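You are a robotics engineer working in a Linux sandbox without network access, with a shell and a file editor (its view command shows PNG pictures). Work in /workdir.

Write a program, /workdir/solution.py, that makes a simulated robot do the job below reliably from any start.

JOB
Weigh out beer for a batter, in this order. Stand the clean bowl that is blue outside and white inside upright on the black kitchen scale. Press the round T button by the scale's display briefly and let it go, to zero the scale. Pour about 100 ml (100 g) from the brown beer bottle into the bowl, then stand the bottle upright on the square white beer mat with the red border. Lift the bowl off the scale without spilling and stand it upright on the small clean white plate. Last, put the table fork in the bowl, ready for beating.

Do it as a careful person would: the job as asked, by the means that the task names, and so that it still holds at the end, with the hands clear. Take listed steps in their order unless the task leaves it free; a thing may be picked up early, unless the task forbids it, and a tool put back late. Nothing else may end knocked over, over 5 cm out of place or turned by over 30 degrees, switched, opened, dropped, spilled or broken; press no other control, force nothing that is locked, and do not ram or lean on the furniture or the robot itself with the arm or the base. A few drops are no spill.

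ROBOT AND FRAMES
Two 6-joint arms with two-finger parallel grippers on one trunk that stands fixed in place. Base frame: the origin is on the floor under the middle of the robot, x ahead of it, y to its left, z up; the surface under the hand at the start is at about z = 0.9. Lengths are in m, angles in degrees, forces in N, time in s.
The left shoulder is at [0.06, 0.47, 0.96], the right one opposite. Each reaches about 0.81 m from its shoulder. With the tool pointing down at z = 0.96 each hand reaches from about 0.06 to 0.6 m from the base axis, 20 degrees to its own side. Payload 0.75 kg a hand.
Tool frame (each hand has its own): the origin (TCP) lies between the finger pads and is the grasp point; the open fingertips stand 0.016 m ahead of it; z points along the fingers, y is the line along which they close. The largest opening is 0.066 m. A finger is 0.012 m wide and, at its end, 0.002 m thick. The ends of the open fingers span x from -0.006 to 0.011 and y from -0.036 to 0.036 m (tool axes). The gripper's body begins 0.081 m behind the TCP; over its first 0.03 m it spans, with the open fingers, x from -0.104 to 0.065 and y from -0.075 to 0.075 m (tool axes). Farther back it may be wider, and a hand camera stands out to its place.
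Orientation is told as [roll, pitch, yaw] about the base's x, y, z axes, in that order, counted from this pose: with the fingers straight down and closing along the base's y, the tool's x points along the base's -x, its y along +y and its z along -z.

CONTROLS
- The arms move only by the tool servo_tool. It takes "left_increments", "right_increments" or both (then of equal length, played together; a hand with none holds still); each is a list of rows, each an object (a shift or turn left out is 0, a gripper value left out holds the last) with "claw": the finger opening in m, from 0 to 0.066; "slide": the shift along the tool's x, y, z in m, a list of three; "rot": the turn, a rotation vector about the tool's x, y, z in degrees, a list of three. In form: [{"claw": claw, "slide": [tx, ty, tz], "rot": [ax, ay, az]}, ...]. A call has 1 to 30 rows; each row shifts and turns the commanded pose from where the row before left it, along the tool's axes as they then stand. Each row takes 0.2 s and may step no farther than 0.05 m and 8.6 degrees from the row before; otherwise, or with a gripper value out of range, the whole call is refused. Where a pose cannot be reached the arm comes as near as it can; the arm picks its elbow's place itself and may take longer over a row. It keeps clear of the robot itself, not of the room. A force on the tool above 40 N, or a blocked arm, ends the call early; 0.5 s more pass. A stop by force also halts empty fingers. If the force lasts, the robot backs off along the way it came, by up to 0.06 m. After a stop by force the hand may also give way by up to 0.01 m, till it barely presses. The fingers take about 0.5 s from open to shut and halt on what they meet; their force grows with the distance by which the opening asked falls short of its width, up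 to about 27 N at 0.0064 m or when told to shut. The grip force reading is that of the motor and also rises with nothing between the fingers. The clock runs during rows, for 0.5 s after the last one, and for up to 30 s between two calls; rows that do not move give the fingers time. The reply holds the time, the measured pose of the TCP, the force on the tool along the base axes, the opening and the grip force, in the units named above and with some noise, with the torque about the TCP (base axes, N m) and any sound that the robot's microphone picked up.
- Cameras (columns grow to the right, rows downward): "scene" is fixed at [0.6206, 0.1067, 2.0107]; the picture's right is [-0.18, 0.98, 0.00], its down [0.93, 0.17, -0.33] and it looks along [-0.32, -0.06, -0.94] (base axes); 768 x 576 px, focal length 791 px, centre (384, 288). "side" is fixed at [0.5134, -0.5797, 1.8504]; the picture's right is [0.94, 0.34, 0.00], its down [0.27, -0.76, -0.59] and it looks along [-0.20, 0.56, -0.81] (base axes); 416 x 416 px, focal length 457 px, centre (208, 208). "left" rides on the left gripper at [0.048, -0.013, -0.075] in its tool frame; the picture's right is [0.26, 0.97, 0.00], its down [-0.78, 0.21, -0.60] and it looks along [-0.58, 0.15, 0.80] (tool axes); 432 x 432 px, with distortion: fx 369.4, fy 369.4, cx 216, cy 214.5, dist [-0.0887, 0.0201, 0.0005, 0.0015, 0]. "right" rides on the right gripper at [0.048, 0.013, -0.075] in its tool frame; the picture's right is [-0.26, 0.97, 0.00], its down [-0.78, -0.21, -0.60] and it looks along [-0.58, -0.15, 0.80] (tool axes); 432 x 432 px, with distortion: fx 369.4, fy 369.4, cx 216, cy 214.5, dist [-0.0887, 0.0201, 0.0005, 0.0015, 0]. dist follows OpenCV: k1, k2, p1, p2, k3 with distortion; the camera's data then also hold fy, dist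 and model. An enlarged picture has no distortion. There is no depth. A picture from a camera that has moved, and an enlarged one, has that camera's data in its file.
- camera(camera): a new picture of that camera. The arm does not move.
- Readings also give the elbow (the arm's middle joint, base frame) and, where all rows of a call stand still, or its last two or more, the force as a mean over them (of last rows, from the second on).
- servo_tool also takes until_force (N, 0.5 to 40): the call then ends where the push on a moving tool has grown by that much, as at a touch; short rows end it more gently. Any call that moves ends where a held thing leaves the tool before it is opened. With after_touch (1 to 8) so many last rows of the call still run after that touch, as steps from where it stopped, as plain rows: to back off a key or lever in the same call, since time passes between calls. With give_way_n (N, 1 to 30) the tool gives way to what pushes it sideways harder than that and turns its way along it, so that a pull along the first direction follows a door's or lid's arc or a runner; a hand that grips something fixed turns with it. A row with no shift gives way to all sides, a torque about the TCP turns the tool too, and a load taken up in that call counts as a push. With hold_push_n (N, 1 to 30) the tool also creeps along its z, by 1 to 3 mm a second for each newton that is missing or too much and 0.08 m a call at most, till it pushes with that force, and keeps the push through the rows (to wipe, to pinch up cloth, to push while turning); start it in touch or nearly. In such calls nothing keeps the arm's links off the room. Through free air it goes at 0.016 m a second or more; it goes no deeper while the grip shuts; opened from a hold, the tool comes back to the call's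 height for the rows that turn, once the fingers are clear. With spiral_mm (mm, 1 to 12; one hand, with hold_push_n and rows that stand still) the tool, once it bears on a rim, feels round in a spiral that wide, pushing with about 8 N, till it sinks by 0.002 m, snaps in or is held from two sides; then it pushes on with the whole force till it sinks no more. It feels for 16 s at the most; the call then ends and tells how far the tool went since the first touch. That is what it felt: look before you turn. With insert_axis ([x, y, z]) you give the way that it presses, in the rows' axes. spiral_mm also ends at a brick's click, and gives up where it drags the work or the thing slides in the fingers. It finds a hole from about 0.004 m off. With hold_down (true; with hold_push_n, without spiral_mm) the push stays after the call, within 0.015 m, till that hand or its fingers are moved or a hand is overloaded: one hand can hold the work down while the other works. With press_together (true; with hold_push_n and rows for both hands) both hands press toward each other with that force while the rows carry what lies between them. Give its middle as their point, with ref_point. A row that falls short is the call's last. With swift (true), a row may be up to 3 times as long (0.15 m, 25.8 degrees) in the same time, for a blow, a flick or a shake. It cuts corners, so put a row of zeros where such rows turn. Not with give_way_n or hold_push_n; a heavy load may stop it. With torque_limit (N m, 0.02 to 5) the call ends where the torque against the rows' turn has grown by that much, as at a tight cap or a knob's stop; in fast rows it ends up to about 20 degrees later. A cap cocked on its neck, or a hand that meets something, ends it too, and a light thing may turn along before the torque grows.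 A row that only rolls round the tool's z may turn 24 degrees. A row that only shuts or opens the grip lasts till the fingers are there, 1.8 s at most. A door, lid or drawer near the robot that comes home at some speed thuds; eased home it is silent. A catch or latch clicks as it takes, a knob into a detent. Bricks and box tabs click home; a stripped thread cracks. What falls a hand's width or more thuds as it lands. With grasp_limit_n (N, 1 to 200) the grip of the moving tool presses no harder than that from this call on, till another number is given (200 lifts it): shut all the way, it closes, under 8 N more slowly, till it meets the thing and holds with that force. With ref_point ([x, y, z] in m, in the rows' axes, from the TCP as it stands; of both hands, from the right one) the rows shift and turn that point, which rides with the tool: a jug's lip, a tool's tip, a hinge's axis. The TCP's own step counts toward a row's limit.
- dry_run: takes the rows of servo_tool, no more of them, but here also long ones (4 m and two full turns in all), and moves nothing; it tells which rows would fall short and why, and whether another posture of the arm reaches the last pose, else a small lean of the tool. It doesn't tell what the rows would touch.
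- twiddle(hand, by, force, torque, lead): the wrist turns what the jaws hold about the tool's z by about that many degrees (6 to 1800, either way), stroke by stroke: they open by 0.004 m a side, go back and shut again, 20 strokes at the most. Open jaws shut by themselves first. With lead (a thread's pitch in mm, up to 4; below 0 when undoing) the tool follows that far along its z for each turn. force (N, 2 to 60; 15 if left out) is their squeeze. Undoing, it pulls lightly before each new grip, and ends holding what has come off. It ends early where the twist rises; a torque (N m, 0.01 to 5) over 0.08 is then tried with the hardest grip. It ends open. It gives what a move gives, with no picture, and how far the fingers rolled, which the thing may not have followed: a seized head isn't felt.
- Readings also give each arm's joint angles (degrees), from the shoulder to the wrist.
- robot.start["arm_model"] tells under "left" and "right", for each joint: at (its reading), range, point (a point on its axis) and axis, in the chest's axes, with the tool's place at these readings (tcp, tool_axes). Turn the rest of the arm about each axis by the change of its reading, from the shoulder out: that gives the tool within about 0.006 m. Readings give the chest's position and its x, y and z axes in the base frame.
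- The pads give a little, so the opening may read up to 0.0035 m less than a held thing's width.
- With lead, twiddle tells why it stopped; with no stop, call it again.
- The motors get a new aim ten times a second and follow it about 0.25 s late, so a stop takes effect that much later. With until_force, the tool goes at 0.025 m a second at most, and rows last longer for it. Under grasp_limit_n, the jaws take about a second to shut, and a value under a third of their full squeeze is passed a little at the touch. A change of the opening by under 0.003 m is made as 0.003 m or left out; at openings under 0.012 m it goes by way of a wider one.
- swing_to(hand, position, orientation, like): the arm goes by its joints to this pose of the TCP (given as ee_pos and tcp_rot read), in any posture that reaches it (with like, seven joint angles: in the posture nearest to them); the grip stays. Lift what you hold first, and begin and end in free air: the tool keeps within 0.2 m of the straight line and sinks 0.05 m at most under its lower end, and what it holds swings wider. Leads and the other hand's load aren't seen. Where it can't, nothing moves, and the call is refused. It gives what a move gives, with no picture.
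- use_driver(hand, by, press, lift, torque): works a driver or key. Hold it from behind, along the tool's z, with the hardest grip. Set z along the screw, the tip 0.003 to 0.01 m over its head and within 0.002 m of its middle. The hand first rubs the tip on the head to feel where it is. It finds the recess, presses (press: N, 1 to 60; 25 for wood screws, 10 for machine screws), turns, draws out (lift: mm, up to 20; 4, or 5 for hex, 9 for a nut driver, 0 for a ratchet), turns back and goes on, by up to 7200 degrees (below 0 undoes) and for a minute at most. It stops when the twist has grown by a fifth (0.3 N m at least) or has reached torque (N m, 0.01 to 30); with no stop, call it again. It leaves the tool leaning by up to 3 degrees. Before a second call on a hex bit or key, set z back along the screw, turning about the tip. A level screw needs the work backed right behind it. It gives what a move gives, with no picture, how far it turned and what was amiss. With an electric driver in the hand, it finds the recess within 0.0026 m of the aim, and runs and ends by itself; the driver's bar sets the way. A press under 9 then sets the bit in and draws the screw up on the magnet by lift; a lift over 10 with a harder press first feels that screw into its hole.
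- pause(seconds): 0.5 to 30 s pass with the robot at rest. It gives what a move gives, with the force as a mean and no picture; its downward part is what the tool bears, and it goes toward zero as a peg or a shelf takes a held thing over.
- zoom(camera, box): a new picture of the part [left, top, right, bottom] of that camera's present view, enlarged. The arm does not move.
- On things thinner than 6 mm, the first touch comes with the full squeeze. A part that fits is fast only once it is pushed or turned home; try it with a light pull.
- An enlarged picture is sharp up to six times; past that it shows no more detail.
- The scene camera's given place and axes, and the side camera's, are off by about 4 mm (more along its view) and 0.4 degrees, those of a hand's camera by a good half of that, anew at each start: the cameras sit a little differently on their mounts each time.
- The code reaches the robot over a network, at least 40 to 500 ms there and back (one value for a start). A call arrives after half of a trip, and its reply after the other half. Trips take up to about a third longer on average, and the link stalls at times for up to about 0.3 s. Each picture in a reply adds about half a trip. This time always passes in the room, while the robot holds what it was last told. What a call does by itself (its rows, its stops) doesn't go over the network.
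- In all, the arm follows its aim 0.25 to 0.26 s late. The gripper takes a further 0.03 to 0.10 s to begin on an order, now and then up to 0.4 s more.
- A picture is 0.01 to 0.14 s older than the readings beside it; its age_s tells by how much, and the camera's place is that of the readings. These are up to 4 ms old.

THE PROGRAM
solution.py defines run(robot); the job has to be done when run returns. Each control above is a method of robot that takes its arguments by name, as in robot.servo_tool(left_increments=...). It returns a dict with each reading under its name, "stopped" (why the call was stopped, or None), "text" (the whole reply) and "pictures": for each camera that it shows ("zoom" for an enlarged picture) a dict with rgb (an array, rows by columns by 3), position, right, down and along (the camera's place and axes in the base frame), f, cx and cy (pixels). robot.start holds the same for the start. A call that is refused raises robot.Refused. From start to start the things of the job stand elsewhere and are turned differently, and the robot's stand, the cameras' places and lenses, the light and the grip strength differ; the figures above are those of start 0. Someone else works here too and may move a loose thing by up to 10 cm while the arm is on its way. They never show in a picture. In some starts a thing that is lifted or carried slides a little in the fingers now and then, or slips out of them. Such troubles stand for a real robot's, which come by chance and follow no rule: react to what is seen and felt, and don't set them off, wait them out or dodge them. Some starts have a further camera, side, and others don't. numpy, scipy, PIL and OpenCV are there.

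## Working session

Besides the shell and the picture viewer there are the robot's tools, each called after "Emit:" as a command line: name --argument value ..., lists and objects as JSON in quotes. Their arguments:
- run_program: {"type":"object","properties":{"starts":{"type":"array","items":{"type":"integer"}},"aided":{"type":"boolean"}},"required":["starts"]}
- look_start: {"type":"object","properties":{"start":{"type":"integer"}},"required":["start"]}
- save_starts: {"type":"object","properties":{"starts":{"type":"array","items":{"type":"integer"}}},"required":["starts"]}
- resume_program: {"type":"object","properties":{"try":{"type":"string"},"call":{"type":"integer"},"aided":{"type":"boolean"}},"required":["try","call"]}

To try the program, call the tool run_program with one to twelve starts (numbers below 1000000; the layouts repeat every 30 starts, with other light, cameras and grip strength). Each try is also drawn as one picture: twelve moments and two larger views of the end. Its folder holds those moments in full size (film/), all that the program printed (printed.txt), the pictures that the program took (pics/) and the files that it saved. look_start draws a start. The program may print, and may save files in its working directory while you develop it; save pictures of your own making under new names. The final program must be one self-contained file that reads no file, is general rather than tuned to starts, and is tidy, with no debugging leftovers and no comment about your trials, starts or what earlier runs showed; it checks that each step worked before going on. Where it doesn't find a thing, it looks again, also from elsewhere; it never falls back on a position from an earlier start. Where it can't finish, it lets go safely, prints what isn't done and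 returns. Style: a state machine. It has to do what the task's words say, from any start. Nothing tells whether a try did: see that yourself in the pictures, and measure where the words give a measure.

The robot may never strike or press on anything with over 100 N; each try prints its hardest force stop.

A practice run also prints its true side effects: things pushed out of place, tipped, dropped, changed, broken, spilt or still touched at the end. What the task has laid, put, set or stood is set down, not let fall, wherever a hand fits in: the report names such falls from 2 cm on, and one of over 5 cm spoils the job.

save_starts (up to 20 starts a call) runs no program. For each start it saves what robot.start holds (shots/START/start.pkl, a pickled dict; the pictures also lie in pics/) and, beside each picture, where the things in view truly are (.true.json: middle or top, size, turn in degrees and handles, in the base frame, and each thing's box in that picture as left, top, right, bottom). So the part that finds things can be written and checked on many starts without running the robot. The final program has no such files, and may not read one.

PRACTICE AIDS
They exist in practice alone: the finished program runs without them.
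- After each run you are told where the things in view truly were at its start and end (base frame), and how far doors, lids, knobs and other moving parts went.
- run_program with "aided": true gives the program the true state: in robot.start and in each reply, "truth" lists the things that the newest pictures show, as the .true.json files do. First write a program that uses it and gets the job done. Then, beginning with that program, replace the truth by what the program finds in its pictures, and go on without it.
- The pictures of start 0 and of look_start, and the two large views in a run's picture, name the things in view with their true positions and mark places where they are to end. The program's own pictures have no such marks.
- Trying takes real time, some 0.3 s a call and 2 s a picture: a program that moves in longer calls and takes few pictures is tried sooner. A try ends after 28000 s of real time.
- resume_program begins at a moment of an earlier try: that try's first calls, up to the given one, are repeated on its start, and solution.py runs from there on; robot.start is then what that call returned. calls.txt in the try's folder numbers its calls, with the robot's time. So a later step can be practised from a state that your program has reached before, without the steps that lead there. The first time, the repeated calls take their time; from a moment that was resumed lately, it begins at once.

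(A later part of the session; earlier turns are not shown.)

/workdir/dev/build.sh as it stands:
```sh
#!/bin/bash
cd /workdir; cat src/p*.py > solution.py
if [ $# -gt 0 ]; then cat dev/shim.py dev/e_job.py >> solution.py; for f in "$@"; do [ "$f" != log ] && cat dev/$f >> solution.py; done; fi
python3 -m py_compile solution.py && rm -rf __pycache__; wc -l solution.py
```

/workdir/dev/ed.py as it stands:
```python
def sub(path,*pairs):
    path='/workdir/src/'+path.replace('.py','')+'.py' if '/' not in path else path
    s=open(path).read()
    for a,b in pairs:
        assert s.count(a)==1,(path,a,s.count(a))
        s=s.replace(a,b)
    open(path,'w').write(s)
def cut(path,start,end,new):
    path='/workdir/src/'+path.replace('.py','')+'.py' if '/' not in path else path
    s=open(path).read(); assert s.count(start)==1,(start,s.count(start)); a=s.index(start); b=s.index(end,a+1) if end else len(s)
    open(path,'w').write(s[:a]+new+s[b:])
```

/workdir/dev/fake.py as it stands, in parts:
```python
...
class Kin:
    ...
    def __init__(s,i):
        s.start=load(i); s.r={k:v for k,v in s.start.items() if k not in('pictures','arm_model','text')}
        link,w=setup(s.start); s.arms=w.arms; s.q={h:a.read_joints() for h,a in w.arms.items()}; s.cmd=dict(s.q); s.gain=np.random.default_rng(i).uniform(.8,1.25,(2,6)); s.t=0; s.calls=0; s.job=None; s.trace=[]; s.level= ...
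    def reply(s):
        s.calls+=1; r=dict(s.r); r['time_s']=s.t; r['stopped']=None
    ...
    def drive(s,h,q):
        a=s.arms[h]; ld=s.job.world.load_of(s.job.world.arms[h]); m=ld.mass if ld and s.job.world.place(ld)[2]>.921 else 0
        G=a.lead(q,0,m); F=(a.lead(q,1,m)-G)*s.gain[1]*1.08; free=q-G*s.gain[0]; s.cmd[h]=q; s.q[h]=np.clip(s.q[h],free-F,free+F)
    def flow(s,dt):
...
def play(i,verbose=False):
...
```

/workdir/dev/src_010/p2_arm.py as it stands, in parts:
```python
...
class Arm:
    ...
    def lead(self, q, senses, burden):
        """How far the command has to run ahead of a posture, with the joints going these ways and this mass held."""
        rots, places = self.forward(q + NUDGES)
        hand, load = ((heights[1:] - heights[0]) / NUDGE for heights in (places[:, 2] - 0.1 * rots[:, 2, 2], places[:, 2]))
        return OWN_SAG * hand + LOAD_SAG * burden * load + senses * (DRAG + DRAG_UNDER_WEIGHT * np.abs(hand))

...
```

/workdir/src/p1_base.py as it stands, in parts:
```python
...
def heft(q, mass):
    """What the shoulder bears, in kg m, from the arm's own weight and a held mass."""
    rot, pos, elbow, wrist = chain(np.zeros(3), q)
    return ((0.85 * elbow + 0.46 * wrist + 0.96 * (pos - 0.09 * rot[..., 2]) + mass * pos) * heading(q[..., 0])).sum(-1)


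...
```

```bash
cd /workdir/dev; export OMP_NUM_THREADS=1 OPENBLAS_NUM_THREADS=1; python3 - <<'EOF'
from ed import *
sub('/workdir/dev/fake.py',("G=a.lead(q,0,m);","s.hefts[s.state,h]=max(s.hefts.get((s.state,h),0),float(heft(s.q[h],m)) if m else 0); G=a.lead(q,0,m);"),("s.tared=False\n","s.tared=False; s.hefts={}\n"))
EOF
cat > t45.py <<'EOF'
from fake import *
for i in eval(sys.argv[1]):
    k=play(i)
    print(i,{f'{a[0][:9]}.{a[1][0]}':round(v,2) for a,v in k.hefts.items() if v})
EOF
(python3 t45.py 'range(0,30,2)' > /tmp/a.txt & python3 t45.py 'range(1,30,2)' > /tmp/b.txt; wait); cat /tmp/a.txt /tmp/b.txt | sort -n
```

```text
0 {'bowl_to_s.l': 1.08, 'pour.l': 1.01, 'bottle_to.l': 0.83, 'bowl_to_p.r': 1.09, 'fork_to_b.r': 0.69}
1 {'bowl_to_s.l': 1.08, 'pour.l': 1.04, 'bottle_to.l': 0.83, 'bowl_to_p.r': 1.09, 'fork_to_b.r': 0.69}
2 {'bowl_to_s.r': 1.18, 'pour.l': 1.11, 'bottle_to.l': 0.94, 'bowl_to_p.r': 0.97, 'fork_to_b.r': 0.7}
3 {'bowl_to_s.r': 1.21, 'pour.l': 1.14, 'bottle_to.l': 0.96, 'bowl_to_p.r': 1.05, 'fork_to_b.r': 0.74}
4 {'bowl_to_s.r': 1.11, 'pour.l': 1.23, 'bottle_to.l': 0.99, 'bowl_to_p.r': 0.87, 'fork_to_b.r': 0.6}
5 {'bowl_to_s.l': 1.08, 'pour.l': 1.01, 'bottle_to.l': 0.82, 'bowl_to_p.r': 1.09, 'fork_to_b.r': 0.69}
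6 {'bowl_to_s.r': 1.21, 'pour.l': 1.29, 'bottle_to.l': 1.14, 'bowl_to_p.r': 1.1, 'fork_to_b.r': 0.81}
7 {'bowl_to_s.l': 1.06, 'pour.l': 1.01, 'bottle_to.l': 0.82, 'bowl_to_p.r': 1.14, 'fork_to_b.r': 0.84}
8 {'bowl_to_s.r': 1.17, 'pour.l': 1.13, 'bottle_to.l': 0.94, 'bowl_to_p.r': 0.97, 'fork_to_b.r': 0.64}
9 {'bowl_to_s.l': 1.08, 'pour.l': 1.0, 'bottle_to.l': 0.84, 'bowl_to_p.r': 1.09, 'fork_to_b.r': 0.69}
10 {'bowl_to_s.l': 1.08, 'pour.l': 1.06, 'bottle_to.l': 0.84, 'bowl_to_p.r': 1.09, 'fork_to_b.r': 0.76}
11 {'bowl_to_s.l': 1.08, 'pour.l': 0.99, 'bottle_to.l': 0.79, 'bowl_to_p.r': 1.09, 'fork_to_b.r': 0.76}
12 {'bowl_to_s.r': 1.01, 'pour.l': 1.19, 'bottle_to.l': 0.99, 'bowl_to_p.r': 0.87, 'fork_to_b.r': 0.62}
13 {'bowl_to_s.l': 1.17, 'pour.l': 1.19, 'bottle_to.l': 0.93, 'bowl_to_p.r': 0.98, 'fork_to_b.r': 0.68}
14 {'bowl_to_s.r': 1.09, 'pour.l': 1.23, 'bottle_to.l': 0.99, 'bowl_to_p.r': 0.93, 'fork_to_b.r': 0.55}
15 {'bowl_to_s.l': 1.08, 'pour.l': 1.06, 'bottle_to.l': 0.84, 'bowl_to_p.r': 1.09, 'fork_to_b.r': 0.74}
16 {'bowl_to_s.l': 1.04, 'pour.l': 0.93, 'bottle_to.l': 0.74, 'bowl_to_p.r': 1.06, 'fork_to_b.r': 0.8}
17 {'bowl_to_s.r': 1.14, 'pour.l': 1.29, 'bottle_to.l': 1.14, 'bowl_to_p.r': 1.11, 'fork_to_b.r': 0.82}
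18 {'bowl_to_s.l': 1.08, 'pour.l': 1.01, 'bottle_to.l': 0.85, 'bowl_to_p.r': 1.09, 'fork_to_b.r': 0.76}
19 {'bowl_to_s.l': 1.08, 'pour.l': 1.01, 'bottle_to.l': 0.83, 'bowl_to_p.r': 1.09, 'fork_to_b.r': 0.69}
20 {'bowl_to_s.l': 1.15, 'pour.l': 1.13, 'bottle_to.l': 0.93, 'bowl_to_p.r': 1.1, 'fork_to_b.r': 0.79}
21 {'bowl_to_s.l': 1.16, 'pour.l': 1.11, 'bottle_to.l': 0.91, 'bowl_to_p.r': 1.1, 'fork_to_b.r': 0.79}
22 {'bowl_to_s.l': 1.08, 'pour.l': 1.01, 'bottle_to.l': 0.83, 'bowl_to_p.r': 1.09, 'fork_to_b.r': 0.69}
23 {'bowl_to_s.l': 1.17, 'pour.l': 1.15, 'bottle_to.l': 0.95, 'bowl_to_p.r': 0.98, 'fork_to_b.r': 0.65}
24 {'bowl_to_s.l': 1.08, 'pour.l': 1.0, 'bottle_to.l': 0.84, 'bowl_to_p.r': 1.09, 'fork_to_b.r': 0.65}
25 {'bowl_to_s.l': 1.07, 'pour.l': 1.0, 'bottle_to.l': 0.84, 'bowl_to_p.r': 1.09, 'fork_to_b.r': 0.76}
26 {'bowl_to_s.r': 1.18, 'pour.l': 1.11, 'bottle_to.l': 0.9, 'bowl_to_p.r': 0.97, 'fork_to_b.r': 0.7}
27 {'bowl_to_s.l': 1.08, 'pour.l': 1.04, 'bottle_to.l': 0.84, 'bowl_to_p.r': 1.09, 'fork_to_b.r': 0.69}
28 {'bowl_to_s.l': 1.08, 'pour.l': 1.1, 'bottle_to.l': 0.83, 'bowl_to_p.r': 1.09, 'fork_to_b.r': 0.69}
29 {'bowl_to_s.r': 1.12, 'pour.l': 1.11, 'bottle_to.l': 0.91, 'bowl_to_p.r': 0.97, 'fork_to_b.r': 0.7}
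```

```bash
cd /workdir; dev/build.sh log; mkdir -p dev/src_013; cp src/* dev/src_013/
```

```text
2095 solution.py
```

Emit:
run_program --starts '[17,6,13,18,19,20,21,23,25,26,28,29]' --aided true

```text
start 17: the program ran to its end; ended at 395 s after 257 calls; force stops 0; side effects: none; picture: runs/013_start17/film.png
truly, at the start (base frame, m): cereal bowl middle [0.412, 0.066, 0.934], turned -178.0 degrees; kitchen scale pan top [0.528, -0.14, 0.918], turned -90.0 degrees; kitchen scale tare button middle [0.424, -0.195, 0.919], slid to -0.0 (shut 0.0, open 0.002); beer bottle middle [0.616, 0.005, 1.004], turned 120.0 degrees; beer mat middle [0.43, 0.276, 0.901], turned -96.0 degrees; side plate top [0.52, -0.34, 0.906], turned -90.0 degrees; table fork middle [0.367, -0.469, 0.907], turned 89.0 degrees; sink plug middle [0.465, 0.58, 0.913], turned -90.0 degrees; kitchen scale middle [0.51, -0.14, 0.909], turned -90.0 degrees; spoon middle [0.475, 0.75, 0.909], turned -78.0 degrees; side plate middle [0.52, -0.34, 0.91], turned -90.0 degrees; dishwasher power button middle [0.357, -0.248, 0.771], slid to -0.0 (shut 0.0, open 0.002); dishwasher program dial middle [0.348, -0.308, 0.777], turned to 0.0 degrees (shut 0.0, open 240.0)
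truly, at the end (base frame, m): cereal bowl middle [0.523, -0.339, 0.94], turned 113.0 degrees; kitchen scale pan top [0.528, -0.14, 0.918], turned -90.0 degrees; kitchen scale tare button middle [0.424, -0.195, 0.919], slid to -0.0 (shut 0.0, open 0.002); beer bottle middle [0.425, 0.272, 1.005], turned 158.0 degrees; beer mat middle [0.43, 0.276, 0.901], turned -96.0 degrees; side plate top [0.52, -0.34, 0.906], turned -90.0 degrees; table fork middle [0.557, -0.382, 0.964], turned 129.0 degrees; dish brush middle [0.471, -0.805, 0.916], turned 0.0 degrees
truly, parts that move: kitchen scale tare button slides from 0 (shut) to 2 (open) mm: -0 at the start, -0 to -0 on the way, -0 at the end; dishwasher power button slides from 0 (shut) to 2 (open) mm: -0 at the start, -0 to -0 on the way, -0 at the end; dishwasher program dial turns from 0 (shut) to 240 (open) degrees: 0 at the start, 0 to 0 on the way, 0 at the end; relief valve slides from 0 (shut) to 8 (open) mm: -0 at the start, -0 to -0 on the way, -0 at the end; soap pump slides from 0 (shut) to 11 (open) mm: -0 at the start, -0 to -0 on the way, -0 at the end; dishwasher start button slides from 0 (shut) to 2 (open) mm: -0 at the start, -0 to -0 on the way, -0 at the end

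start 6: the program ran to its end; ended at 439 s after 230 calls; force stops 0; side effects: none; picture: runs/013_start6/film.png
truly, at the start (base frame, m): cereal bowl middle [0.42, 0.124, 0.934], turned 35.0 degrees; kitchen scale pan top [0.528, -0.14, 0.918], turned -90.0 degrees; kitchen scale tare button middle [0.424, -0.195, 0.919], slid to -0.0 (shut 0.0, open 0.002); beer bottle middle [0.611, 0.083, 1.004], turned 29.0 degrees; beer mat middle [0.4, 0.323, 0.901], turned 16.0 degrees; side plate top [0.52, -0.34, 0.906], turned -90.0 degrees; table fork middle [0.38, -0.319, 0.907], turned -90.0 degrees; sink plug middle [0.465, 0.58, 0.913], turned -90.0 degrees; kitchen scale middle [0.51, -0.14, 0.909], turned -90.0 degrees; spoon middle [0.475, 0.75, 0.909], turned -78.0 degrees; side plate middle [0.52, -0.34, 0.91], turned -90.0 degrees; dishwasher power button middle [0.357, -0.248, 0.771], slid to -0.0 (shut 0.0, open 0.002)
truly, at the end (base frame, m): cereal bowl middle [0.52, -0.337, 0.94], turned -20.0 degrees; kitchen scale pan top [0.528, -0.14, 0.918], turned -90.0 degrees; kitchen scale tare button middle [0.424, -0.195, 0.919], slid to -0.0 (shut 0.0, open 0.002); beer bottle middle [0.387, 0.315, 1.005], turned 62.0 degrees; beer mat middle [0.4, 0.323, 0.901], turned 16.0 degrees; side plate top [0.52, -0.34, 0.906], turned -90.0 degrees; table fork middle [0.546, -0.292, 0.964], turned -121.0 degrees; dish brush middle [0.471, -0.805, 0.916], turned 0.0 degrees
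truly, parts that move: kitchen scale tare button slides from 0 (shut) to 2 (open) mm: -0 at the start, -0 to -0 on the way, -0 at the end; dishwasher power button slides from 0 (shut) to 2 (open) mm: -0 at the start, -0 to -0 on the way, -0 at the end; dishwasher program dial turns from 0 (shut) to 240 (open) degrees: 0 at the start, 0 to 0 on the way, 0 at the end; soap pump slides from 0 (shut) to 11 (open) mm: -0 at the start, -0 to -0 on the way, -0 at the end; sprayer plunger slides from 0 (shut) to 85 (open) mm: 0 at the start, 0 to 0 on the way, 0 at the end; dishwasher start button slides from 0 (shut) to 2 (open) mm: -0 at the start, -0 to -0 on the way, -0 at the end; dishwasher door turns from 0 (shut) to 88 (open) degrees: -0 at the start, -0 to -0 on the way, -0 at the end

start 13: the program ran to its end; ended at 309 s after 217 calls; force stops 0; side effects: none; picture: runs/013_start13/film.png
truly, at the start (base frame, m): cereal bowl middle [0.427, 0.113, 0.934], turned -169.0 degrees; kitchen scale pan top [0.428, -0.09, 0.918], turned -90.0 degrees; kitchen scale tare button middle [0.324, -0.145, 0.919], slid to -0.0 (shut 0.0, open 0.002); beer bottle middle [0.576, 0.124, 1.004], turned -90.0 degrees; beer mat middle [0.298, 0.368, 0.901], turned 7.0 degrees; side plate top [0.42, -0.29, 0.906], turned -90.0 degrees; table fork middle [0.28, -0.337, 0.907], turned 99.0 degrees; kitchen scale middle [0.41, -0.09, 0.909], turned -90.0 degrees; side plate middle [0.42, -0.29, 0.91], turned -90.0 degrees
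truly, at the end (base frame, m): cereal bowl middle [0.419, -0.29, 0.94], turned 150.0 degrees; kitchen scale pan top [0.428, -0.09, 0.918], turned -90.0 degrees; kitchen scale tare button middle [0.324, -0.145, 0.919], slid to -0.0 (shut 0.0, open 0.002); beer bottle middle [0.294, 0.362, 1.005], turned -61.0 degrees; beer mat middle [0.298, 0.368, 0.901], turned 7.0 degrees; side plate top [0.42, -0.29, 0.906], turned -90.0 degrees; table fork middle [0.446, -0.338, 0.963], turned 120.0 degrees; sink plug middle [0.365, 0.63, 0.913], turned -90.0 degrees; dish brush middle [0.371, -0.755, 0.916], turned 0.0 degrees
truly, parts that move: kitchen scale tare button slides from 0 (shut) to 2 (open) mm: -0 at the start, -0 to -0 on the way, -0 at the end; sprayer plunger slides from 0 (shut) to 85 (open) mm: 0 at the start, 0 to 0 on the way, 0 at the end; dishwasher door turns from 0 (shut) to 88 (open) degrees: -0 at the start, -0 to -0 on the way, -0 at the end; relief valve slides from 0 (shut) to 8 (open) mm: -0 at the start, -0 to -0 on the way, -0 at the end

start 18: the program ran to its end; ended at 366 s after 227 calls; force stops 0; side effects: none; picture: runs/013_start18/film.png
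truly, at the start (base frame, m): cereal bowl middle [0.37, 0.14, 0.934], turned -90.0 degrees; kitchen scale pan top [0.428, -0.04, 0.918], turned -90.0 degrees; kitchen scale tare button middle [0.324, -0.095, 0.919], slid to -0.0 (shut 0.0, open 0.002); beer bottle middle [0.522, 0.137, 1.004], turned 109.0 degrees; beer mat middle [0.33, 0.288, 0.901], turned -154.0 degrees; side plate top [0.42, -0.24, 0.906], turned -90.0 degrees; table fork middle [0.28, -0.219, 0.907], turned -90.0 degrees; dish brush middle [0.371, -0.705, 0.916], turned 0.0 degrees; kitchen scale middle [0.41, -0.04, 0.909], turned -90.0 degrees; side plate middle [0.42, -0.24, 0.91], turned -90.0 degrees; relief valve middle [0.628, -0.513, 0.96], slid to -0.0 (shut 0.0, open 0.008); sprayer plunger middle [0.615, -0.529, 0.928], slid to 0.0 (shut 0.0, open 0.085); sprayer pump head middle [0.639, -0.422, 0.945], turned -5.0 degrees; funnel middle [0.605, -0.665, 0.962], turned -90.0 degrees; thumb lever middle [0.661, -0.53, 0.912], turned to -0.0 degrees (shut 0.0, open 14.0)
truly, at the end (base frame, m): cereal bowl middle [0.422, -0.238, 0.94], turned -147.0 degrees; kitchen scale pan top [0.428, -0.04, 0.918], turned -90.0 degrees; kitchen scale tare button middle [0.324, -0.095, 0.919], slid to -0.0 (shut 0.0, open 0.002); beer bottle middle [0.334, 0.286, 1.005], turned 120.0 degrees; beer mat middle [0.33, 0.288, 0.901], turned -154.0 degrees; side plate top [0.42, -0.24, 0.906], turned -90.0 degrees; table fork middle [0.45, -0.19, 0.963], turned -119.0 degrees; sink plug middle [0.365, 0.68, 0.913], turned -90.0 degrees; dish brush middle [0.371, -0.705, 0.916], turned 0.0 degrees; spoon middle [0.375, 0.85, 0.909], turned -78.0 degrees
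truly, parts that move: kitchen scale tare button slides from 0 (shut) to 2 (open) mm: -0 at the start, -0 to -0 on the way, -0 at the end; relief valve slides from 0 (shut) to 8 (open) mm: -0 at the start, -0 to -0 on the way, -0 at the end; sprayer plunger slides from 0 (shut) to 85 (open) mm: 0 at the start, 0 to 0 on the way, 0 at the end; thumb lever turns from 0 (shut) to 14 (open) degrees: -0 at the start, -0 to -0 on the way, -0 at the end; dishwasher program dial turns from 0 (shut) to 240 (open) degrees: 0 at the start, 0 to 0 on the way, 0 at the end; soap pump slides from 0 (shut) to 11 (open) mm: -0 at the start, -0 to -0 on the way, -0 at the end; dishwasher start button slides from 0 (shut) to 2 (open) mm: -0 at the start, -0 to -0 on the way, -0 at the end; dishwasher door turns from 0 (shut) to 88 (open) degrees: -0 at the start, -0 to -0 on the way, -0 at the end

start 19: the program ran to its end; ended at 261 s after 183 calls; force stops 0; side effects: beer tipped; picture: runs/013_start19/film.png
truly, at the start (base frame, m): cereal bowl middle [0.351, 0.166, 0.934], turned 135.0 degrees; kitchen scale pan top [0.428, -0.04, 0.918], turned -90.0 degrees; kitchen scale tare button middle [0.324, -0.095, 0.919], slid to -0.0 (shut 0.0, open 0.002); beer bottle middle [0.517, 0.16, 1.004], turned 164.0 degrees; beer mat middle [0.372, 0.328, 0.902], turned 144.0 degrees; side plate top [0.42, -0.24, 0.906], turned -90.0 degrees; table fork middle [0.272, -0.302, 0.907], turned -98.0 degrees; dish brush middle [0.371, -0.705, 0.916], turned 0.0 degrees; kitchen scale middle [0.41, -0.04, 0.909], turned -90.0 degrees; side plate middle [0.42, -0.24, 0.91], turned -90.0 degrees; relief valve middle [0.628, -0.513, 0.96], slid to -0.0 (shut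 0.0, open 0.008); sprayer plunger middle [0.615, -0.529, 0.928], slid to 0.0 (shut 0.0, open 0.085); sprayer pump head middle [0.639, -0.422, 0.945], turned -5.0 degrees; funnel middle [0.605, -0.665, 0.962], turned -90.0 degrees; thumb lever middle [0.661, -0.53, 0.912], turned to -0.0 degrees (shut 0.0, open 14.0)
truly, at the end (base frame, m): cereal bowl middle [0.43, -0.039, 0.952], turned 120.0 degrees; kitchen scale pan top [0.428, -0.04, 0.918], turned -90.0 degrees; kitchen scale tare button middle [0.324, -0.095, 0.919], slid to -0.0 (shut 0.0, open 0.002); beer bottle middle [0.65, 0.483, 0.778], turned 170.0 degrees; beer mat middle [0.372, 0.328, 0.902], turned 144.0 degrees; side plate top [0.42, -0.24, 0.906], turned -90.0 degrees; table fork middle [0.272, -0.302, 0.907], turned -98.0 degrees; dish brush middle [0.371, -0.705, 0.916], turned 0.0 degrees
truly, parts that move: kitchen scale tare button slides from 0 (shut) to 2 (open) mm: -0 at the start, -0 to -0 on the way, -0 at the end; relief valve slides from 0 (shut) to 8 (open) mm: -0 at the start, -0 to -0 on the way, -0 at the end; sprayer plunger slides from 0 (shut) to 85 (open) mm: 0 at the start, 0 to 0 on the way, 0 at the end; thumb lever turns from 0 (shut) to 14 (open) degrees: -0 at the start, -0 to -0 on the way, -0 at the end

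start 20: the program ran to its end; ended at 301 s after 224 calls; force stops 0; side effects: none; picture: runs/013_start20/film.png
truly, at the start (base frame, m): cereal bowl middle [0.411, 0.172, 0.934], turned -168.0 degrees; kitchen scale pan top [0.478, -0.04, 0.918], turned -90.0 degrees; kitchen scale tare button middle [0.374, -0.095, 0.919], slid to -0.0 (shut 0.0, open 0.002); beer bottle middle [0.583, 0.125, 1.004], turned 55.0 degrees; beer mat middle [0.334, 0.398, 0.901], turned -25.0 degrees; side plate top [0.47, -0.24, 0.906], turned -90.0 degrees; table fork middle [0.33, -0.219, 0.907], turned -90.0 degrees; dish brush middle [0.421, -0.705, 0.916], turned 0.0 degrees; side plate middle [0.47, -0.24, 0.91], turned -90.0 degrees; kitchen scale middle [0.46, -0.04, 0.909], turned -90.0 degrees; relief valve middle [0.678, -0.513, 0.96], slid to -0.0 (shut 0.0, open 0.008); sprayer plunger middle [0.665, -0.529, 0.928], slid to 0.0 (shut 0.0, open 0.085); sprayer pump head middle [0.689, -0.422, 0.945], turned -5.0 degrees
truly, at the end (base frame, m): cereal bowl middle [0.472, -0.237, 0.94], turned 149.0 degrees; kitchen scale pan top [0.478, -0.04, 0.918], turned -90.0 degrees; kitchen scale tare button middle [0.374, -0.095, 0.919], slid to -0.0 (shut 0.0, open 0.002); beer bottle middle [0.324, 0.391, 1.005], turned 97.0 degrees; beer mat middle [0.334, 0.398, 0.901], turned -25.0 degrees; side plate top [0.47, -0.24, 0.906], turned -90.0 degrees; table fork middle [0.5, -0.19, 0.963], turned -121.0 degrees; sink plug middle [0.415, 0.68, 0.913], turned -90.0 degrees; dish brush middle [0.421, -0.705, 0.916], turned 0.0 degrees
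truly, parts that move: kitchen scale tare button slides from 0 (shut) to 2 (open) mm: -0 at the start, -0 to -0 on the way, -0 at the end; relief valve slides from 0 (shut) to 8 (open) mm: -0 at the start, -0 to -0 on the way, -0 at the end; sprayer plunger slides from 0 (shut) to 85 (open) mm: 0 at the start, 0 to 0 on the way, 0 at the end; soap pump slides from 0 (shut) to 11 (open) mm: -0 at the start, -0 to -0 on the way, -0 at the end; dishwasher start button slides from 0 (shut) to 2 (open) mm: -0 at the start, -0 to -0 on the way, -0 at the end; dishwasher door turns from 0 (shut) to 88 (open) degrees: -0 at the start, -0 to -0 on the way, -0 at the end

start 21: the program ran to its end; ended at 409 s after 247 calls; force stops 0; side effects: none; picture: runs/013_start21/film.png
truly, at the start (base frame, m): cereal bowl middle [0.406, 0.157, 0.934], turned -82.0 degrees; kitchen scale pan top [0.478, -0.04, 0.918], turned -90.0 degrees; kitchen scale tare button middle [0.374, -0.095, 0.919], slid to -0.0 (shut 0.0, open 0.002); beer bottle middle [0.553, 0.159, 1.004], turned 112.0 degrees; beer mat middle [0.343, 0.337, 0.901], turned 4.0 degrees; side plate top [0.47, -0.24, 0.906], turned -90.0 degrees; table fork middle [0.327, -0.303, 0.907], turned -82.0 degrees; kitchen scale middle [0.46, -0.04, 0.909], turned -90.0 degrees; side plate middle [0.47, -0.24, 0.91], turned -90.0 degrees; dishwasher program dial middle [0.298, -0.208, 0.777], turned to 0.0 degrees (shut 0.0, open 240.0)
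truly, at the end (base frame, m): cereal bowl middle [0.471, -0.238, 0.94], turned -122.0 degrees; kitchen scale pan top [0.478, -0.04, 0.918], turned -90.0 degrees; kitchen scale tare button middle [0.374, -0.095, 0.919], slid to -0.0 (shut 0.0, open 0.002); beer bottle middle [0.341, 0.331, 1.005], turned 141.0 degrees; beer mat middle [0.343, 0.337, 0.901], turned 4.0 degrees; side plate top [0.47, -0.24, 0.906], turned -90.0 degrees; table fork middle [0.489, -0.191, 0.963], turned -111.0 degrees; sink plug middle [0.415, 0.68, 0.913], turned -90.0 degrees; spoon middle [0.425, 0.85, 0.909], turned -78.0 degrees; dish brush middle [0.421, -0.705, 0.916], turned 0.0 degrees
truly, parts that move: kitchen scale tare button slides from 0 (shut) to 2 (open) mm: -0 at the start, -0 to -0 on the way, -0 at the end; dishwasher program dial turns from 0 (shut) to 240 (open) degrees: 0 at the start, 0 to 0 on the way, 0 at the end; relief valve slides from 0 (shut) to 8 (open) mm: -0 at the start, -0 to -0 on the way, -0 at the end; sprayer plunger slides from 0 (shut) to 85 (open) mm: 0 at the start, 0 to 0 on the way, 0 at the end; soap pump slides from 0 (shut) to 11 (open) mm: -0 at the start, -0 to -0 on the way, -0 at the end; thumb lever turns from 0 (shut) to 14 (open) degrees: -0 at the start, -0 to -0 on the way, -0 at the end; dishwasher start button slides from 0 (shut) to 2 (open) mm: -0 at the start, -0 to -0 on the way, -0 at the end

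start 23: the program ran to its end; ended at 307 s after 222 calls; force stops 0; side effects: none; picture: runs/013_start23/film.png
truly, at the start (base frame, m): cereal bowl middle [0.311, 0.165, 0.934], turned -89.0 degrees; kitchen scale pan top [0.428, -0.09, 0.918], turned -90.0 degrees; kitchen scale tare button middle [0.324, -0.145, 0.919], slid to -0.0 (shut 0.0, open 0.002); beer bottle middle [0.513, 0.133, 1.004], turned -144.0 degrees; beer mat middle [0.357, 0.334, 0.901], turned -22.0 degrees; side plate top [0.42, -0.29, 0.906], turned -90.0 degrees; table fork middle [0.267, -0.308, 0.907], turned -78.0 degrees; kitchen scale middle [0.41, -0.09, 0.909], turned -90.0 degrees; side plate middle [0.42, -0.29, 0.91], turned -90.0 degrees
truly, at the end (base frame, m): cereal bowl middle [0.421, -0.289, 0.94], turned -119.0 degrees; kitchen scale pan top [0.428, -0.09, 0.918], turned -90.0 degrees; kitchen scale tare button middle [0.324, -0.145, 0.919], slid to -0.0 (shut 0.0, open 0.002); beer bottle middle [0.358, 0.335, 1.005], turned -114.0 degrees; beer mat middle [0.357, 0.334, 0.901], turned -22.0 degrees; side plate top [0.42, -0.29, 0.906], turned -90.0 degrees; table fork middle [0.44, -0.238, 0.963], turned -110.0 degrees; dish brush middle [0.371, -0.755, 0.916], turned 0.0 degrees
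truly, parts that move: kitchen scale tare button slides from 0 (shut) to 2 (open) mm: -0 at the start, -0 to -0 on the way, -0 at the end; mixer tap spout turns from 0 (shut) to 60 (open) degrees: 24 at the start, 24 to 24 on the way, 24 at the end; soap pump slides from 0 (shut) to 11 (open) mm: -0 at the start, -0 to -0 on the way, -0 at the end; sprayer plunger slides from 0 (shut) to 85 (open) mm: 0 at the start, 0 to 0 on the way, 0 at the end; dishwasher door turns from 0 (shut) to 88 (open) degrees: -0 at the start, -0 to -0 on the way, -0 at the end; relief valve slides from 0 (shut) to 8 (open) mm: -0 at the start, -0 to -0 on the way, -0 at the end

start 25: the program ran to its end; ended at 331 s after 216 calls; force stops 0; side effects: none; picture: runs/013_start25/film.png
truly, at the start (base frame, m): cereal bowl middle [0.308, 0.162, 0.934], turned 97.0 degrees; kitchen scale pan top [0.428, -0.04, 0.918], turned -90.0 degrees; kitchen scale tare button middle [0.324, -0.095, 0.919], slid to -0.0 (shut 0.0, open 0.002); beer bottle middle [0.506, 0.132, 1.004], turned -94.0 degrees; beer mat middle [0.308, 0.36, 0.901], turned 137.0 degrees; side plate top [0.42, -0.24, 0.906], turned -90.0 degrees; table fork middle [0.28, -0.219, 0.907], turned -90.0 degrees; dish brush middle [0.371, -0.705, 0.916], turned 0.0 degrees; side plate middle [0.42, -0.24, 0.91], turned -90.0 degrees; kitchen scale middle [0.41, -0.04, 0.909], turned -90.0 degrees; relief valve middle [0.628, -0.513, 0.96], slid to -0.0 (shut 0.0, open 0.008); sprayer plunger middle [0.615, -0.529, 0.928], slid to 0.0 (shut 0.0, open 0.085); sprayer pump head middle [0.639, -0.422, 0.945], turned -5.0 degrees; funnel middle [0.605, -0.665, 0.962], turned -90.0 degrees; thumb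 lever middle [0.661, -0.53, 0.912], turned to -0.0 degrees (shut 0.0, open 14.0); patterned tumbler middle [0.652, 0.109, 0.946], turned -78.0 degrees
truly, at the end (base frame, m): cereal bowl middle [0.417, -0.241, 0.94], turned 56.0 degrees; kitchen scale pan top [0.428, -0.04, 0.918], turned -90.0 degrees; kitchen scale tare button middle [0.324, -0.095, 0.919], slid to -0.0 (shut 0.0, open 0.002); beer bottle middle [0.308, 0.359, 1.005], turned -67.0 degrees; beer mat middle [0.308, 0.36, 0.901], turned 137.0 degrees; side plate top [0.42, -0.24, 0.906], turned -90.0 degrees; table fork middle [0.443, -0.198, 0.964], turned -120.0 degrees; sink plug middle [0.365, 0.68, 0.913], turned -90.0 degrees; spoon middle [0.375, 0.85, 0.909], turned -78.0 degrees; dish brush middle [0.371, -0.705, 0.916], turned 0.0 degrees
truly, parts that move: kitchen scale tare button slides from 0 (shut) to 2 (open) mm: -0 at the start, -0 to -0 on the way, -0 at the end; relief valve slides from 0 (shut) to 8 (open) mm: -0 at the start, -0 to -0 on the way, -0 at the end; sprayer plunger slides from 0 (shut) to 85 (open) mm: 0 at the start, 0 to 0 on the way, 0 at the end; thumb lever turns from 0 (shut) to 14 (open) degrees: -0 at the start, -0 to -0 on the way, -0 at the end; dishwasher program dial turns from 0 (shut) to 240 (open) degrees: 0 at the start, 0 to 0 on the way, 0 at the end; mixer tap spout turns from 0 (shut) to 60 (open) degrees: 24 at the start, 24 to 24 on the way, 24 at the end; soap pump slides from 0 (shut) to 11 (open) mm: -0 at the start, -0 to -0 on the way, -0 at the end

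start 26: the program ran to its end; ended at 411 s after 235 calls; force stops 0; side effects: none; picture: runs/013_start26/film.png
truly, at the start (base frame, m): cereal bowl middle [0.37, 0.128, 0.934], turned 89.0 degrees; kitchen scale pan top [0.428, -0.09, 0.918], turned -90.0 degrees; kitchen scale tare button middle [0.324, -0.145, 0.919], slid to -0.0 (shut 0.0, open 0.002); beer bottle middle [0.51, 0.134, 1.004], turned -155.0 degrees; beer mat middle [0.313, 0.279, 0.901], turned 4.0 degrees; side plate top [0.42, -0.29, 0.906], turned -90.0 degrees; table fork middle [0.28, -0.269, 0.907], turned -90.0 degrees; kitchen scale middle [0.41, -0.09, 0.909], turned -90.0 degrees; side plate middle [0.42, -0.29, 0.91], turned -90.0 degrees
truly, at the end (base frame, m): cereal bowl middle [0.422, -0.289, 0.94], turned 33.0 degrees; kitchen scale pan top [0.428, -0.09, 0.918], turned -90.0 degrees; kitchen scale tare button middle [0.324, -0.145, 0.919], slid to -0.0 (shut 0.0, open 0.002); beer bottle middle [0.307, 0.273, 1.005], turned -140.0 degrees; beer mat middle [0.313, 0.279, 0.901], turned 4.0 degrees; side plate top [0.42, -0.29, 0.906], turned -90.0 degrees; table fork middle [0.452, -0.243, 0.964], turned -121.0 degrees; sink plug middle [0.365, 0.63, 0.913], turned -90.0 degrees; dish brush middle [0.371, -0.755, 0.916], turned 0.0 degrees
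truly, parts that move: kitchen scale tare button slides from 0 (shut) to 2 (open) mm: -0 at the start, -0 to -0 on the way, -0 at the end; sprayer plunger slides from 0 (shut) to 85 (open) mm: 0 at the start, 0 to 0 on the way, 0 at the end; dishwasher power button slides from 0 (shut) to 2 (open) mm: -0 at the start, -0 to -0 on the way, -0 at the end; dishwasher program dial turns from 0 (shut) to 240 (open) degrees: 0 at the start, 0 to 0 on the way, 0 at the end; relief valve slides from 0 (shut) to 8 (open) mm: -0 at the start, -0 to -0 on the way, -0 at the end

start 28: the program ran to its end; ended at 359 s after 223 calls; force stops 0; side effects: none; picture: runs/013_start28/film.png
truly, at the start (base frame, m): cereal bowl middle [0.422, 0.164, 0.934], turned -169.0 degrees; kitchen scale pan top [0.428, -0.04, 0.918], turned -90.0 degrees; kitchen scale tare button middle [0.324, -0.095, 0.919], slid to -0.0 (shut 0.0, open 0.002); beer bottle middle [0.576, 0.174, 1.004], turned -90.0 degrees; beer mat middle [0.319, 0.424, 0.901], turned -178.0 degrees; side plate top [0.42, -0.24, 0.906], turned -90.0 degrees; table fork middle [0.26, -0.201, 0.907], turned -89.0 degrees; dish brush middle [0.371, -0.705, 0.916], turned 0.0 degrees; side plate middle [0.42, -0.24, 0.91], turned -90.0 degrees; kitchen scale middle [0.41, -0.04, 0.909], turned -90.0 degrees; relief valve middle [0.628, -0.513, 0.96], slid to -0.0 (shut 0.0, open 0.008); sprayer plunger middle [0.615, -0.529, 0.928], slid to 0.0 (shut 0.0, open 0.085); sprayer pump head middle [0.639, -0.422, 0.945], turned -5.0 degrees; funnel middle [0.605, -0.665, 0.962], turned -90.0 degrees; patterned tumbler middle [0.652, 0.109, 0.946], turned -78.0 degrees; thumb lever middle [0.661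, -0.53, 0.912], turned to -0.0 degrees (shut 0.0, open 14.0)
truly, at the end (base frame, m): cereal bowl middle [0.422, -0.239, 0.94], turned 139.0 degrees; kitchen scale pan top [0.428, -0.04, 0.918], turned -90.0 degrees; kitchen scale tare button middle [0.324, -0.095, 0.919], slid to -0.0 (shut 0.0, open 0.002); beer bottle middle [0.321, 0.418, 1.005], turned -62.0 degrees; beer mat middle [0.319, 0.424, 0.901], turned -178.0 degrees; side plate top [0.42, -0.24, 0.906], turned -90.0 degrees; table fork middle [0.449, -0.197, 0.964], turned -121.0 degrees; sink plug middle [0.365, 0.68, 0.913], turned -90.0 degrees; dish brush middle [0.371, -0.705, 0.916], turned 0.0 degrees
truly, parts that move: kitchen scale tare button slides from 0 (shut) to 2 (open) mm: -0 at the start, -0 to -0 on the way, -0 at the end; relief valve slides from 0 (shut) to 8 (open) mm: -0 at the start, -0 to -0 on the way, -0 at the end; sprayer plunger slides from 0 (shut) to 85 (open) mm: 0 at the start, 0 to 0 on the way, 0 at the end; thumb lever turns from 0 (shut) to 14 (open) degrees: -0 at the start, -0 to -0 on the way, -0 at the end; dishwasher start button slides from 0 (shut) to 2 (open) mm: -0 at the start, -0 to -0 on the way, -0 at the end

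start 29: the program ran to its end; ended at 393 s after 225 calls; force stops 0; side effects: none; picture: runs/013_start29/film.png
truly, at the start (base frame, m): cereal bowl middle [0.318, 0.113, 0.934], turned 24.0 degrees; kitchen scale pan top [0.428, -0.09, 0.918], turned -90.0 degrees; kitchen scale tare button middle [0.324, -0.145, 0.919], slid to -0.0 (shut 0.0, open 0.002); beer bottle middle [0.479, 0.105, 1.004], turned -150.0 degrees; beer mat middle [0.272, 0.308, 0.901], turned 171.0 degrees; side plate top [0.42, -0.29, 0.906], turned -90.0 degrees; table fork middle [0.28, -0.269, 0.907], turned -90.0 degrees; kitchen scale middle [0.41, -0.09, 0.909], turned -90.0 degrees; side plate middle [0.42, -0.29, 0.91], turned -90.0 degrees
truly, at the end (base frame, m): cereal bowl middle [0.438, -0.295, 0.94], turned -39.0 degrees; kitchen scale pan top [0.428, -0.09, 0.918], turned -90.0 degrees; kitchen scale tare button middle [0.324, -0.145, 0.919], slid to -0.0 (shut 0.0, open 0.002); beer bottle middle [0.274, 0.304, 1.005], turned -129.0 degrees; beer mat middle [0.272, 0.308, 0.901], turned 171.0 degrees; side plate top [0.42, -0.29, 0.906], turned -90.0 degrees; table fork middle [0.462, -0.245, 0.964], turned -117.0 degrees; dish brush middle [0.371, -0.755, 0.916], turned 0.0 degrees; spoon middle [0.375, 0.8, 0.909], turned -78.0 degrees; sink plug middle [0.365, 0.63, 0.913], turned -90.0 degrees
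truly, parts that move: kitchen scale tare button slides from 0 (shut) to 2 (open) mm: -0 at the start, -0 to -0 on the way, -0 at the end; dishwasher power button slides from 0 (shut) to 2 (open) mm: -0 at the start, -0 to -0 on the way, -0 at the end; dishwasher program dial turns from 0 (shut) to 240 (open) degrees: 0 at the start, 0 to 0 on the way, 0 at the end; sprayer plunger slides from 0 (shut) to 85 (open) mm: 0 at the start, 0 to 0 on the way, 0 at the end
```

```bash
cd /workdir; for s in 17 6 13 18 19 20 21 23 25 26 28 29; do echo "== $s: $(grep -c . runs/013_start$s/out.txt) lines: $(tail -1 runs/013_start$s/out.txt | cut -c1-40)"; grep -B1 trouble runs/013_start$s/out.txt; done; cat runs/013_start19/out.txt; cat dev/t40.py dev/slides.py dev/moved.py dev/inhand.py
```

```text
== 17: 12 lines: Done: 99 g of beer, bottle on the mat, b
 318.7 s  fork to bowl
 347.6 s  trouble: the fingers missed the fork
== 6: 10 lines: Done: 104 g of beer, bottle on the mat, 
== 13: 10 lines: Done: 99 g of beer, bottle on the mat, b
== 18: 10 lines: Done: 100 g of beer, bottle on the mat, 
== 19: 17 lines: Not done: beer poured; bottle on the mat
 118.2 s  pour
 127.8 s  trouble: the bottle is not where it was
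 140.8 s  pour
 151.1 s  trouble: the bottle is not where it was
 164.5 s  pour
 175.2 s  trouble: the bottle is not where it was
 188.3 s  pour
 198.4 s  trouble: the bottle is not where it was
 211.4 s  pour
 221.6 s  trouble: the bottle is not where it was
 234.9 s  pour
 245.8 s  trouble: the bottle is not where it was
== 20: 10 lines: Done: 100 g of beer, bottle on the mat, 
== 21: 12 lines: Done: 98 g of beer, bottle on the mat, b
  59.2 s  bowl to scale
  77.8 s  trouble: the bowl is not where it was
== 23: 10 lines: Done: 99 g of beer, bottle on the mat, b
== 25: 10 lines: Done: 97 g of beer, bottle on the mat, b
== 26: 10 lines: Done: 102 g of beer, bottle on the mat, 
== 28: 10 lines: Done: 101 g of beer, bottle on the mat, 
== 29: 10 lines: Done: 100 g of beer, bottle on the mat, 
   0.0 s  survey
   5.1 s  calibrate
  52.7 s  bowl to scale
  95.8 s  zero scale
 118.2 s  pour
 127.8 s  trouble: the bottle is not where it was
 140.8 s  pour
 151.1 s  trouble: the bottle is not where it was
 164.5 s  pour
 175.2 s  trouble: the bottle is not where it was
 188.3 s  pour
 198.4 s  trouble: the bottle is not where it was
 211.4 s  pour
 221.6 s  trouble: the bottle is not where it was
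 234.9 s  pour
 245.8 s  trouble: the bottle is not where it was
Not done: beer poured; bottle on the mat; bowl on the plate; fork in the bowl; last look.
import sys,pickle,numpy as np
np.set_printoptions(precision=3,suppress=True,linewidth=220)
L=pickle.load(open(f'/workdir/runs/{sys.argv[1]}/log.pkl','rb')); h=sys.argv[2]; a,b=int(sys.argv[3]),int(sys.argv[4])
for i,e in list(enumerate(L))[a:b]:
    s=e['state']; kw=e['kw']
    if 'left_ee_pos' not in e['r'] : continue
    if e['tag'].startswith('servo') and h+'_increments' not in kw: continue
    print(i,f"{s['time_s']:.1f}",'/'.join(e['extra']['stack'][-6:-3]) if e['extra'] else '',len(kw.get(h+'_increments',[])),np.array(s[h+'_ee_pos']),'q',np.round(s[h+'_joint angles']).astype(int)[[0,1,3,4,5,6]],'F',np.array(s[h+'_contact_force']),'w',s[h+'_width'],(e['r'].get('stopped') or '')[:18],e['r'].get('heard',''))
from show import *
def slides(run,thr=2.5):
    L=loadlog(run); link,w=setup(L[0]['r']); last={}; out=[]
    for i,e in enumerate(L[:-1]):
        x=e['extra']
        if not x or 'left_ee_pos' not in e['r']: continue
        link.readings={**link.readings,**e['state']}
        for n in('bowl','bottle','fork'):
            h=L[i+1]['extra']['things'].get(n,(0,0,None))[2] or x['things'].get(n,(0,0,None))[2]
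            if not h: last.pop(n,None); continue
            if NAMES[n] not in truths(e['r']): continue
            if n not in last: w.mean,w.blocks=x['mean'],x['blocks']; out.append(f"\n  {n} {h[0]} t{e['state']['time_s']:.0f} w{e['state'][h+'_width']*1000:.1f} f{e['state'][h+'_gripper_force']:.0f}:")
            a=truths(e['r'])[NAMES[n]]; Rh,ph=w.arms[h].pose(); c=(a['centre']-ph)@Rh*1000; wd=e['state'][h+'_width']*1000
            if n not in last: out.append(str(c.round().astype(int)))
            if wd>20 and n!='bottle' or wd>63: continue
            if n in last and (norm(c-last[n][0])>thr or abs(wd-last[n][1])>1): out.append(f"[{i} t{e['state']['time_s']:.0f} {x['stack'][-5]} d{(c-last[n][0]).round().astype(int)} w{wd:.1f} tilt{a['tilt']} z{a['centre'][2]} {e['r'].get('heard','')[:30]}]")
            last[n]=c,wd
    print(run,' '.join(out).replace('[ ','[').replace('  ',' '))
for r in sys.argv[1:]: slides(r)
import sys; sys.path.insert(0,'/workdir/dev')
from lib import *
for run in sys.argv[1:]:
    L=loadlog(run); last={}
    for i,e in enumerate(L):
        x=e['extra']; T=truths(e['r'])
        for n,N in NAMES.items():
            if N not in T: continue
            c=np.array(T[N]['centre']); held=any(l['extra'] and l['extra']['things'].get(n,(0,0,None))[2] for l in L[max(last.get(n,(0,0,0))[1]-1,0):i+2])
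            if n in last and norm(c-last[n][0])>.004 and not held:
                s=e['state']; print(run,n,'calls',last[n][1],i,'t',last[n][2],s['time_s'],last[n][0],'->',c,'%.3f'%norm(c-last[n][0]),'/'.join(x['stack'][-7:-3]),'hands %.2f %.2f'%tuple(norm(s[h+'_ee_pos']-last[n][0]) for h in('left','right')))
            last[n]=c,i,e['state']['time_s']
from show import *
H={'bowl':.034,'bottle':.1035,'fork':.007}
def inhand(run,n,step=3):
    L=loadlog(run); link,w=setup(L[0]['r']); k=0; last=None
    for i,e in enumerate(L[:-1]):
        x=e['extra']
        if not x or n not in x['things'] or NAMES[n] not in truths(e['r']) or e['r'].get('pictures'): continue
        R,p,h=x['things'][n]
        nxt=L[i+1]['extra']['things'].get(n,(0,0,None))[2]
        if not h and not nxt: continue
        h=h or nxt
        if 'left_ee_pos' not in e['r']: continue
        k+=1
        if 'dose' in x['stack'] and k%8: continue
        a=truths(e['r'])[NAMES[n]]; link.readings={**link.readings,**e['state']}; w.mean,w.blocks=x['mean'],x['blocks']
        Rh,ph=w.arms[h].pose(); 
        print(i,e['state']['time_s'],'/'.join(x['stack'][-5:-2]),h[0],'true',((a['centre']-ph)@Rh*1000).round(),'est',((p+R[:,2]*H[n]-ph)@Rh*1000).round(),'tilt',a['tilt'],round(np.degrees(np.arccos(R[2,2]))),'z',a['foot_top_z'][0],'w',e['state'][h+'_width'],'sag',round((w.arms[h].forward(L[i+1]['extra']['aim'][h])[1][2]-w.arms[h].read_pose()[1][2])*1000),e['r'].get('heard',''))
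inhand(sys.argv[1],sys.argv[2])
```

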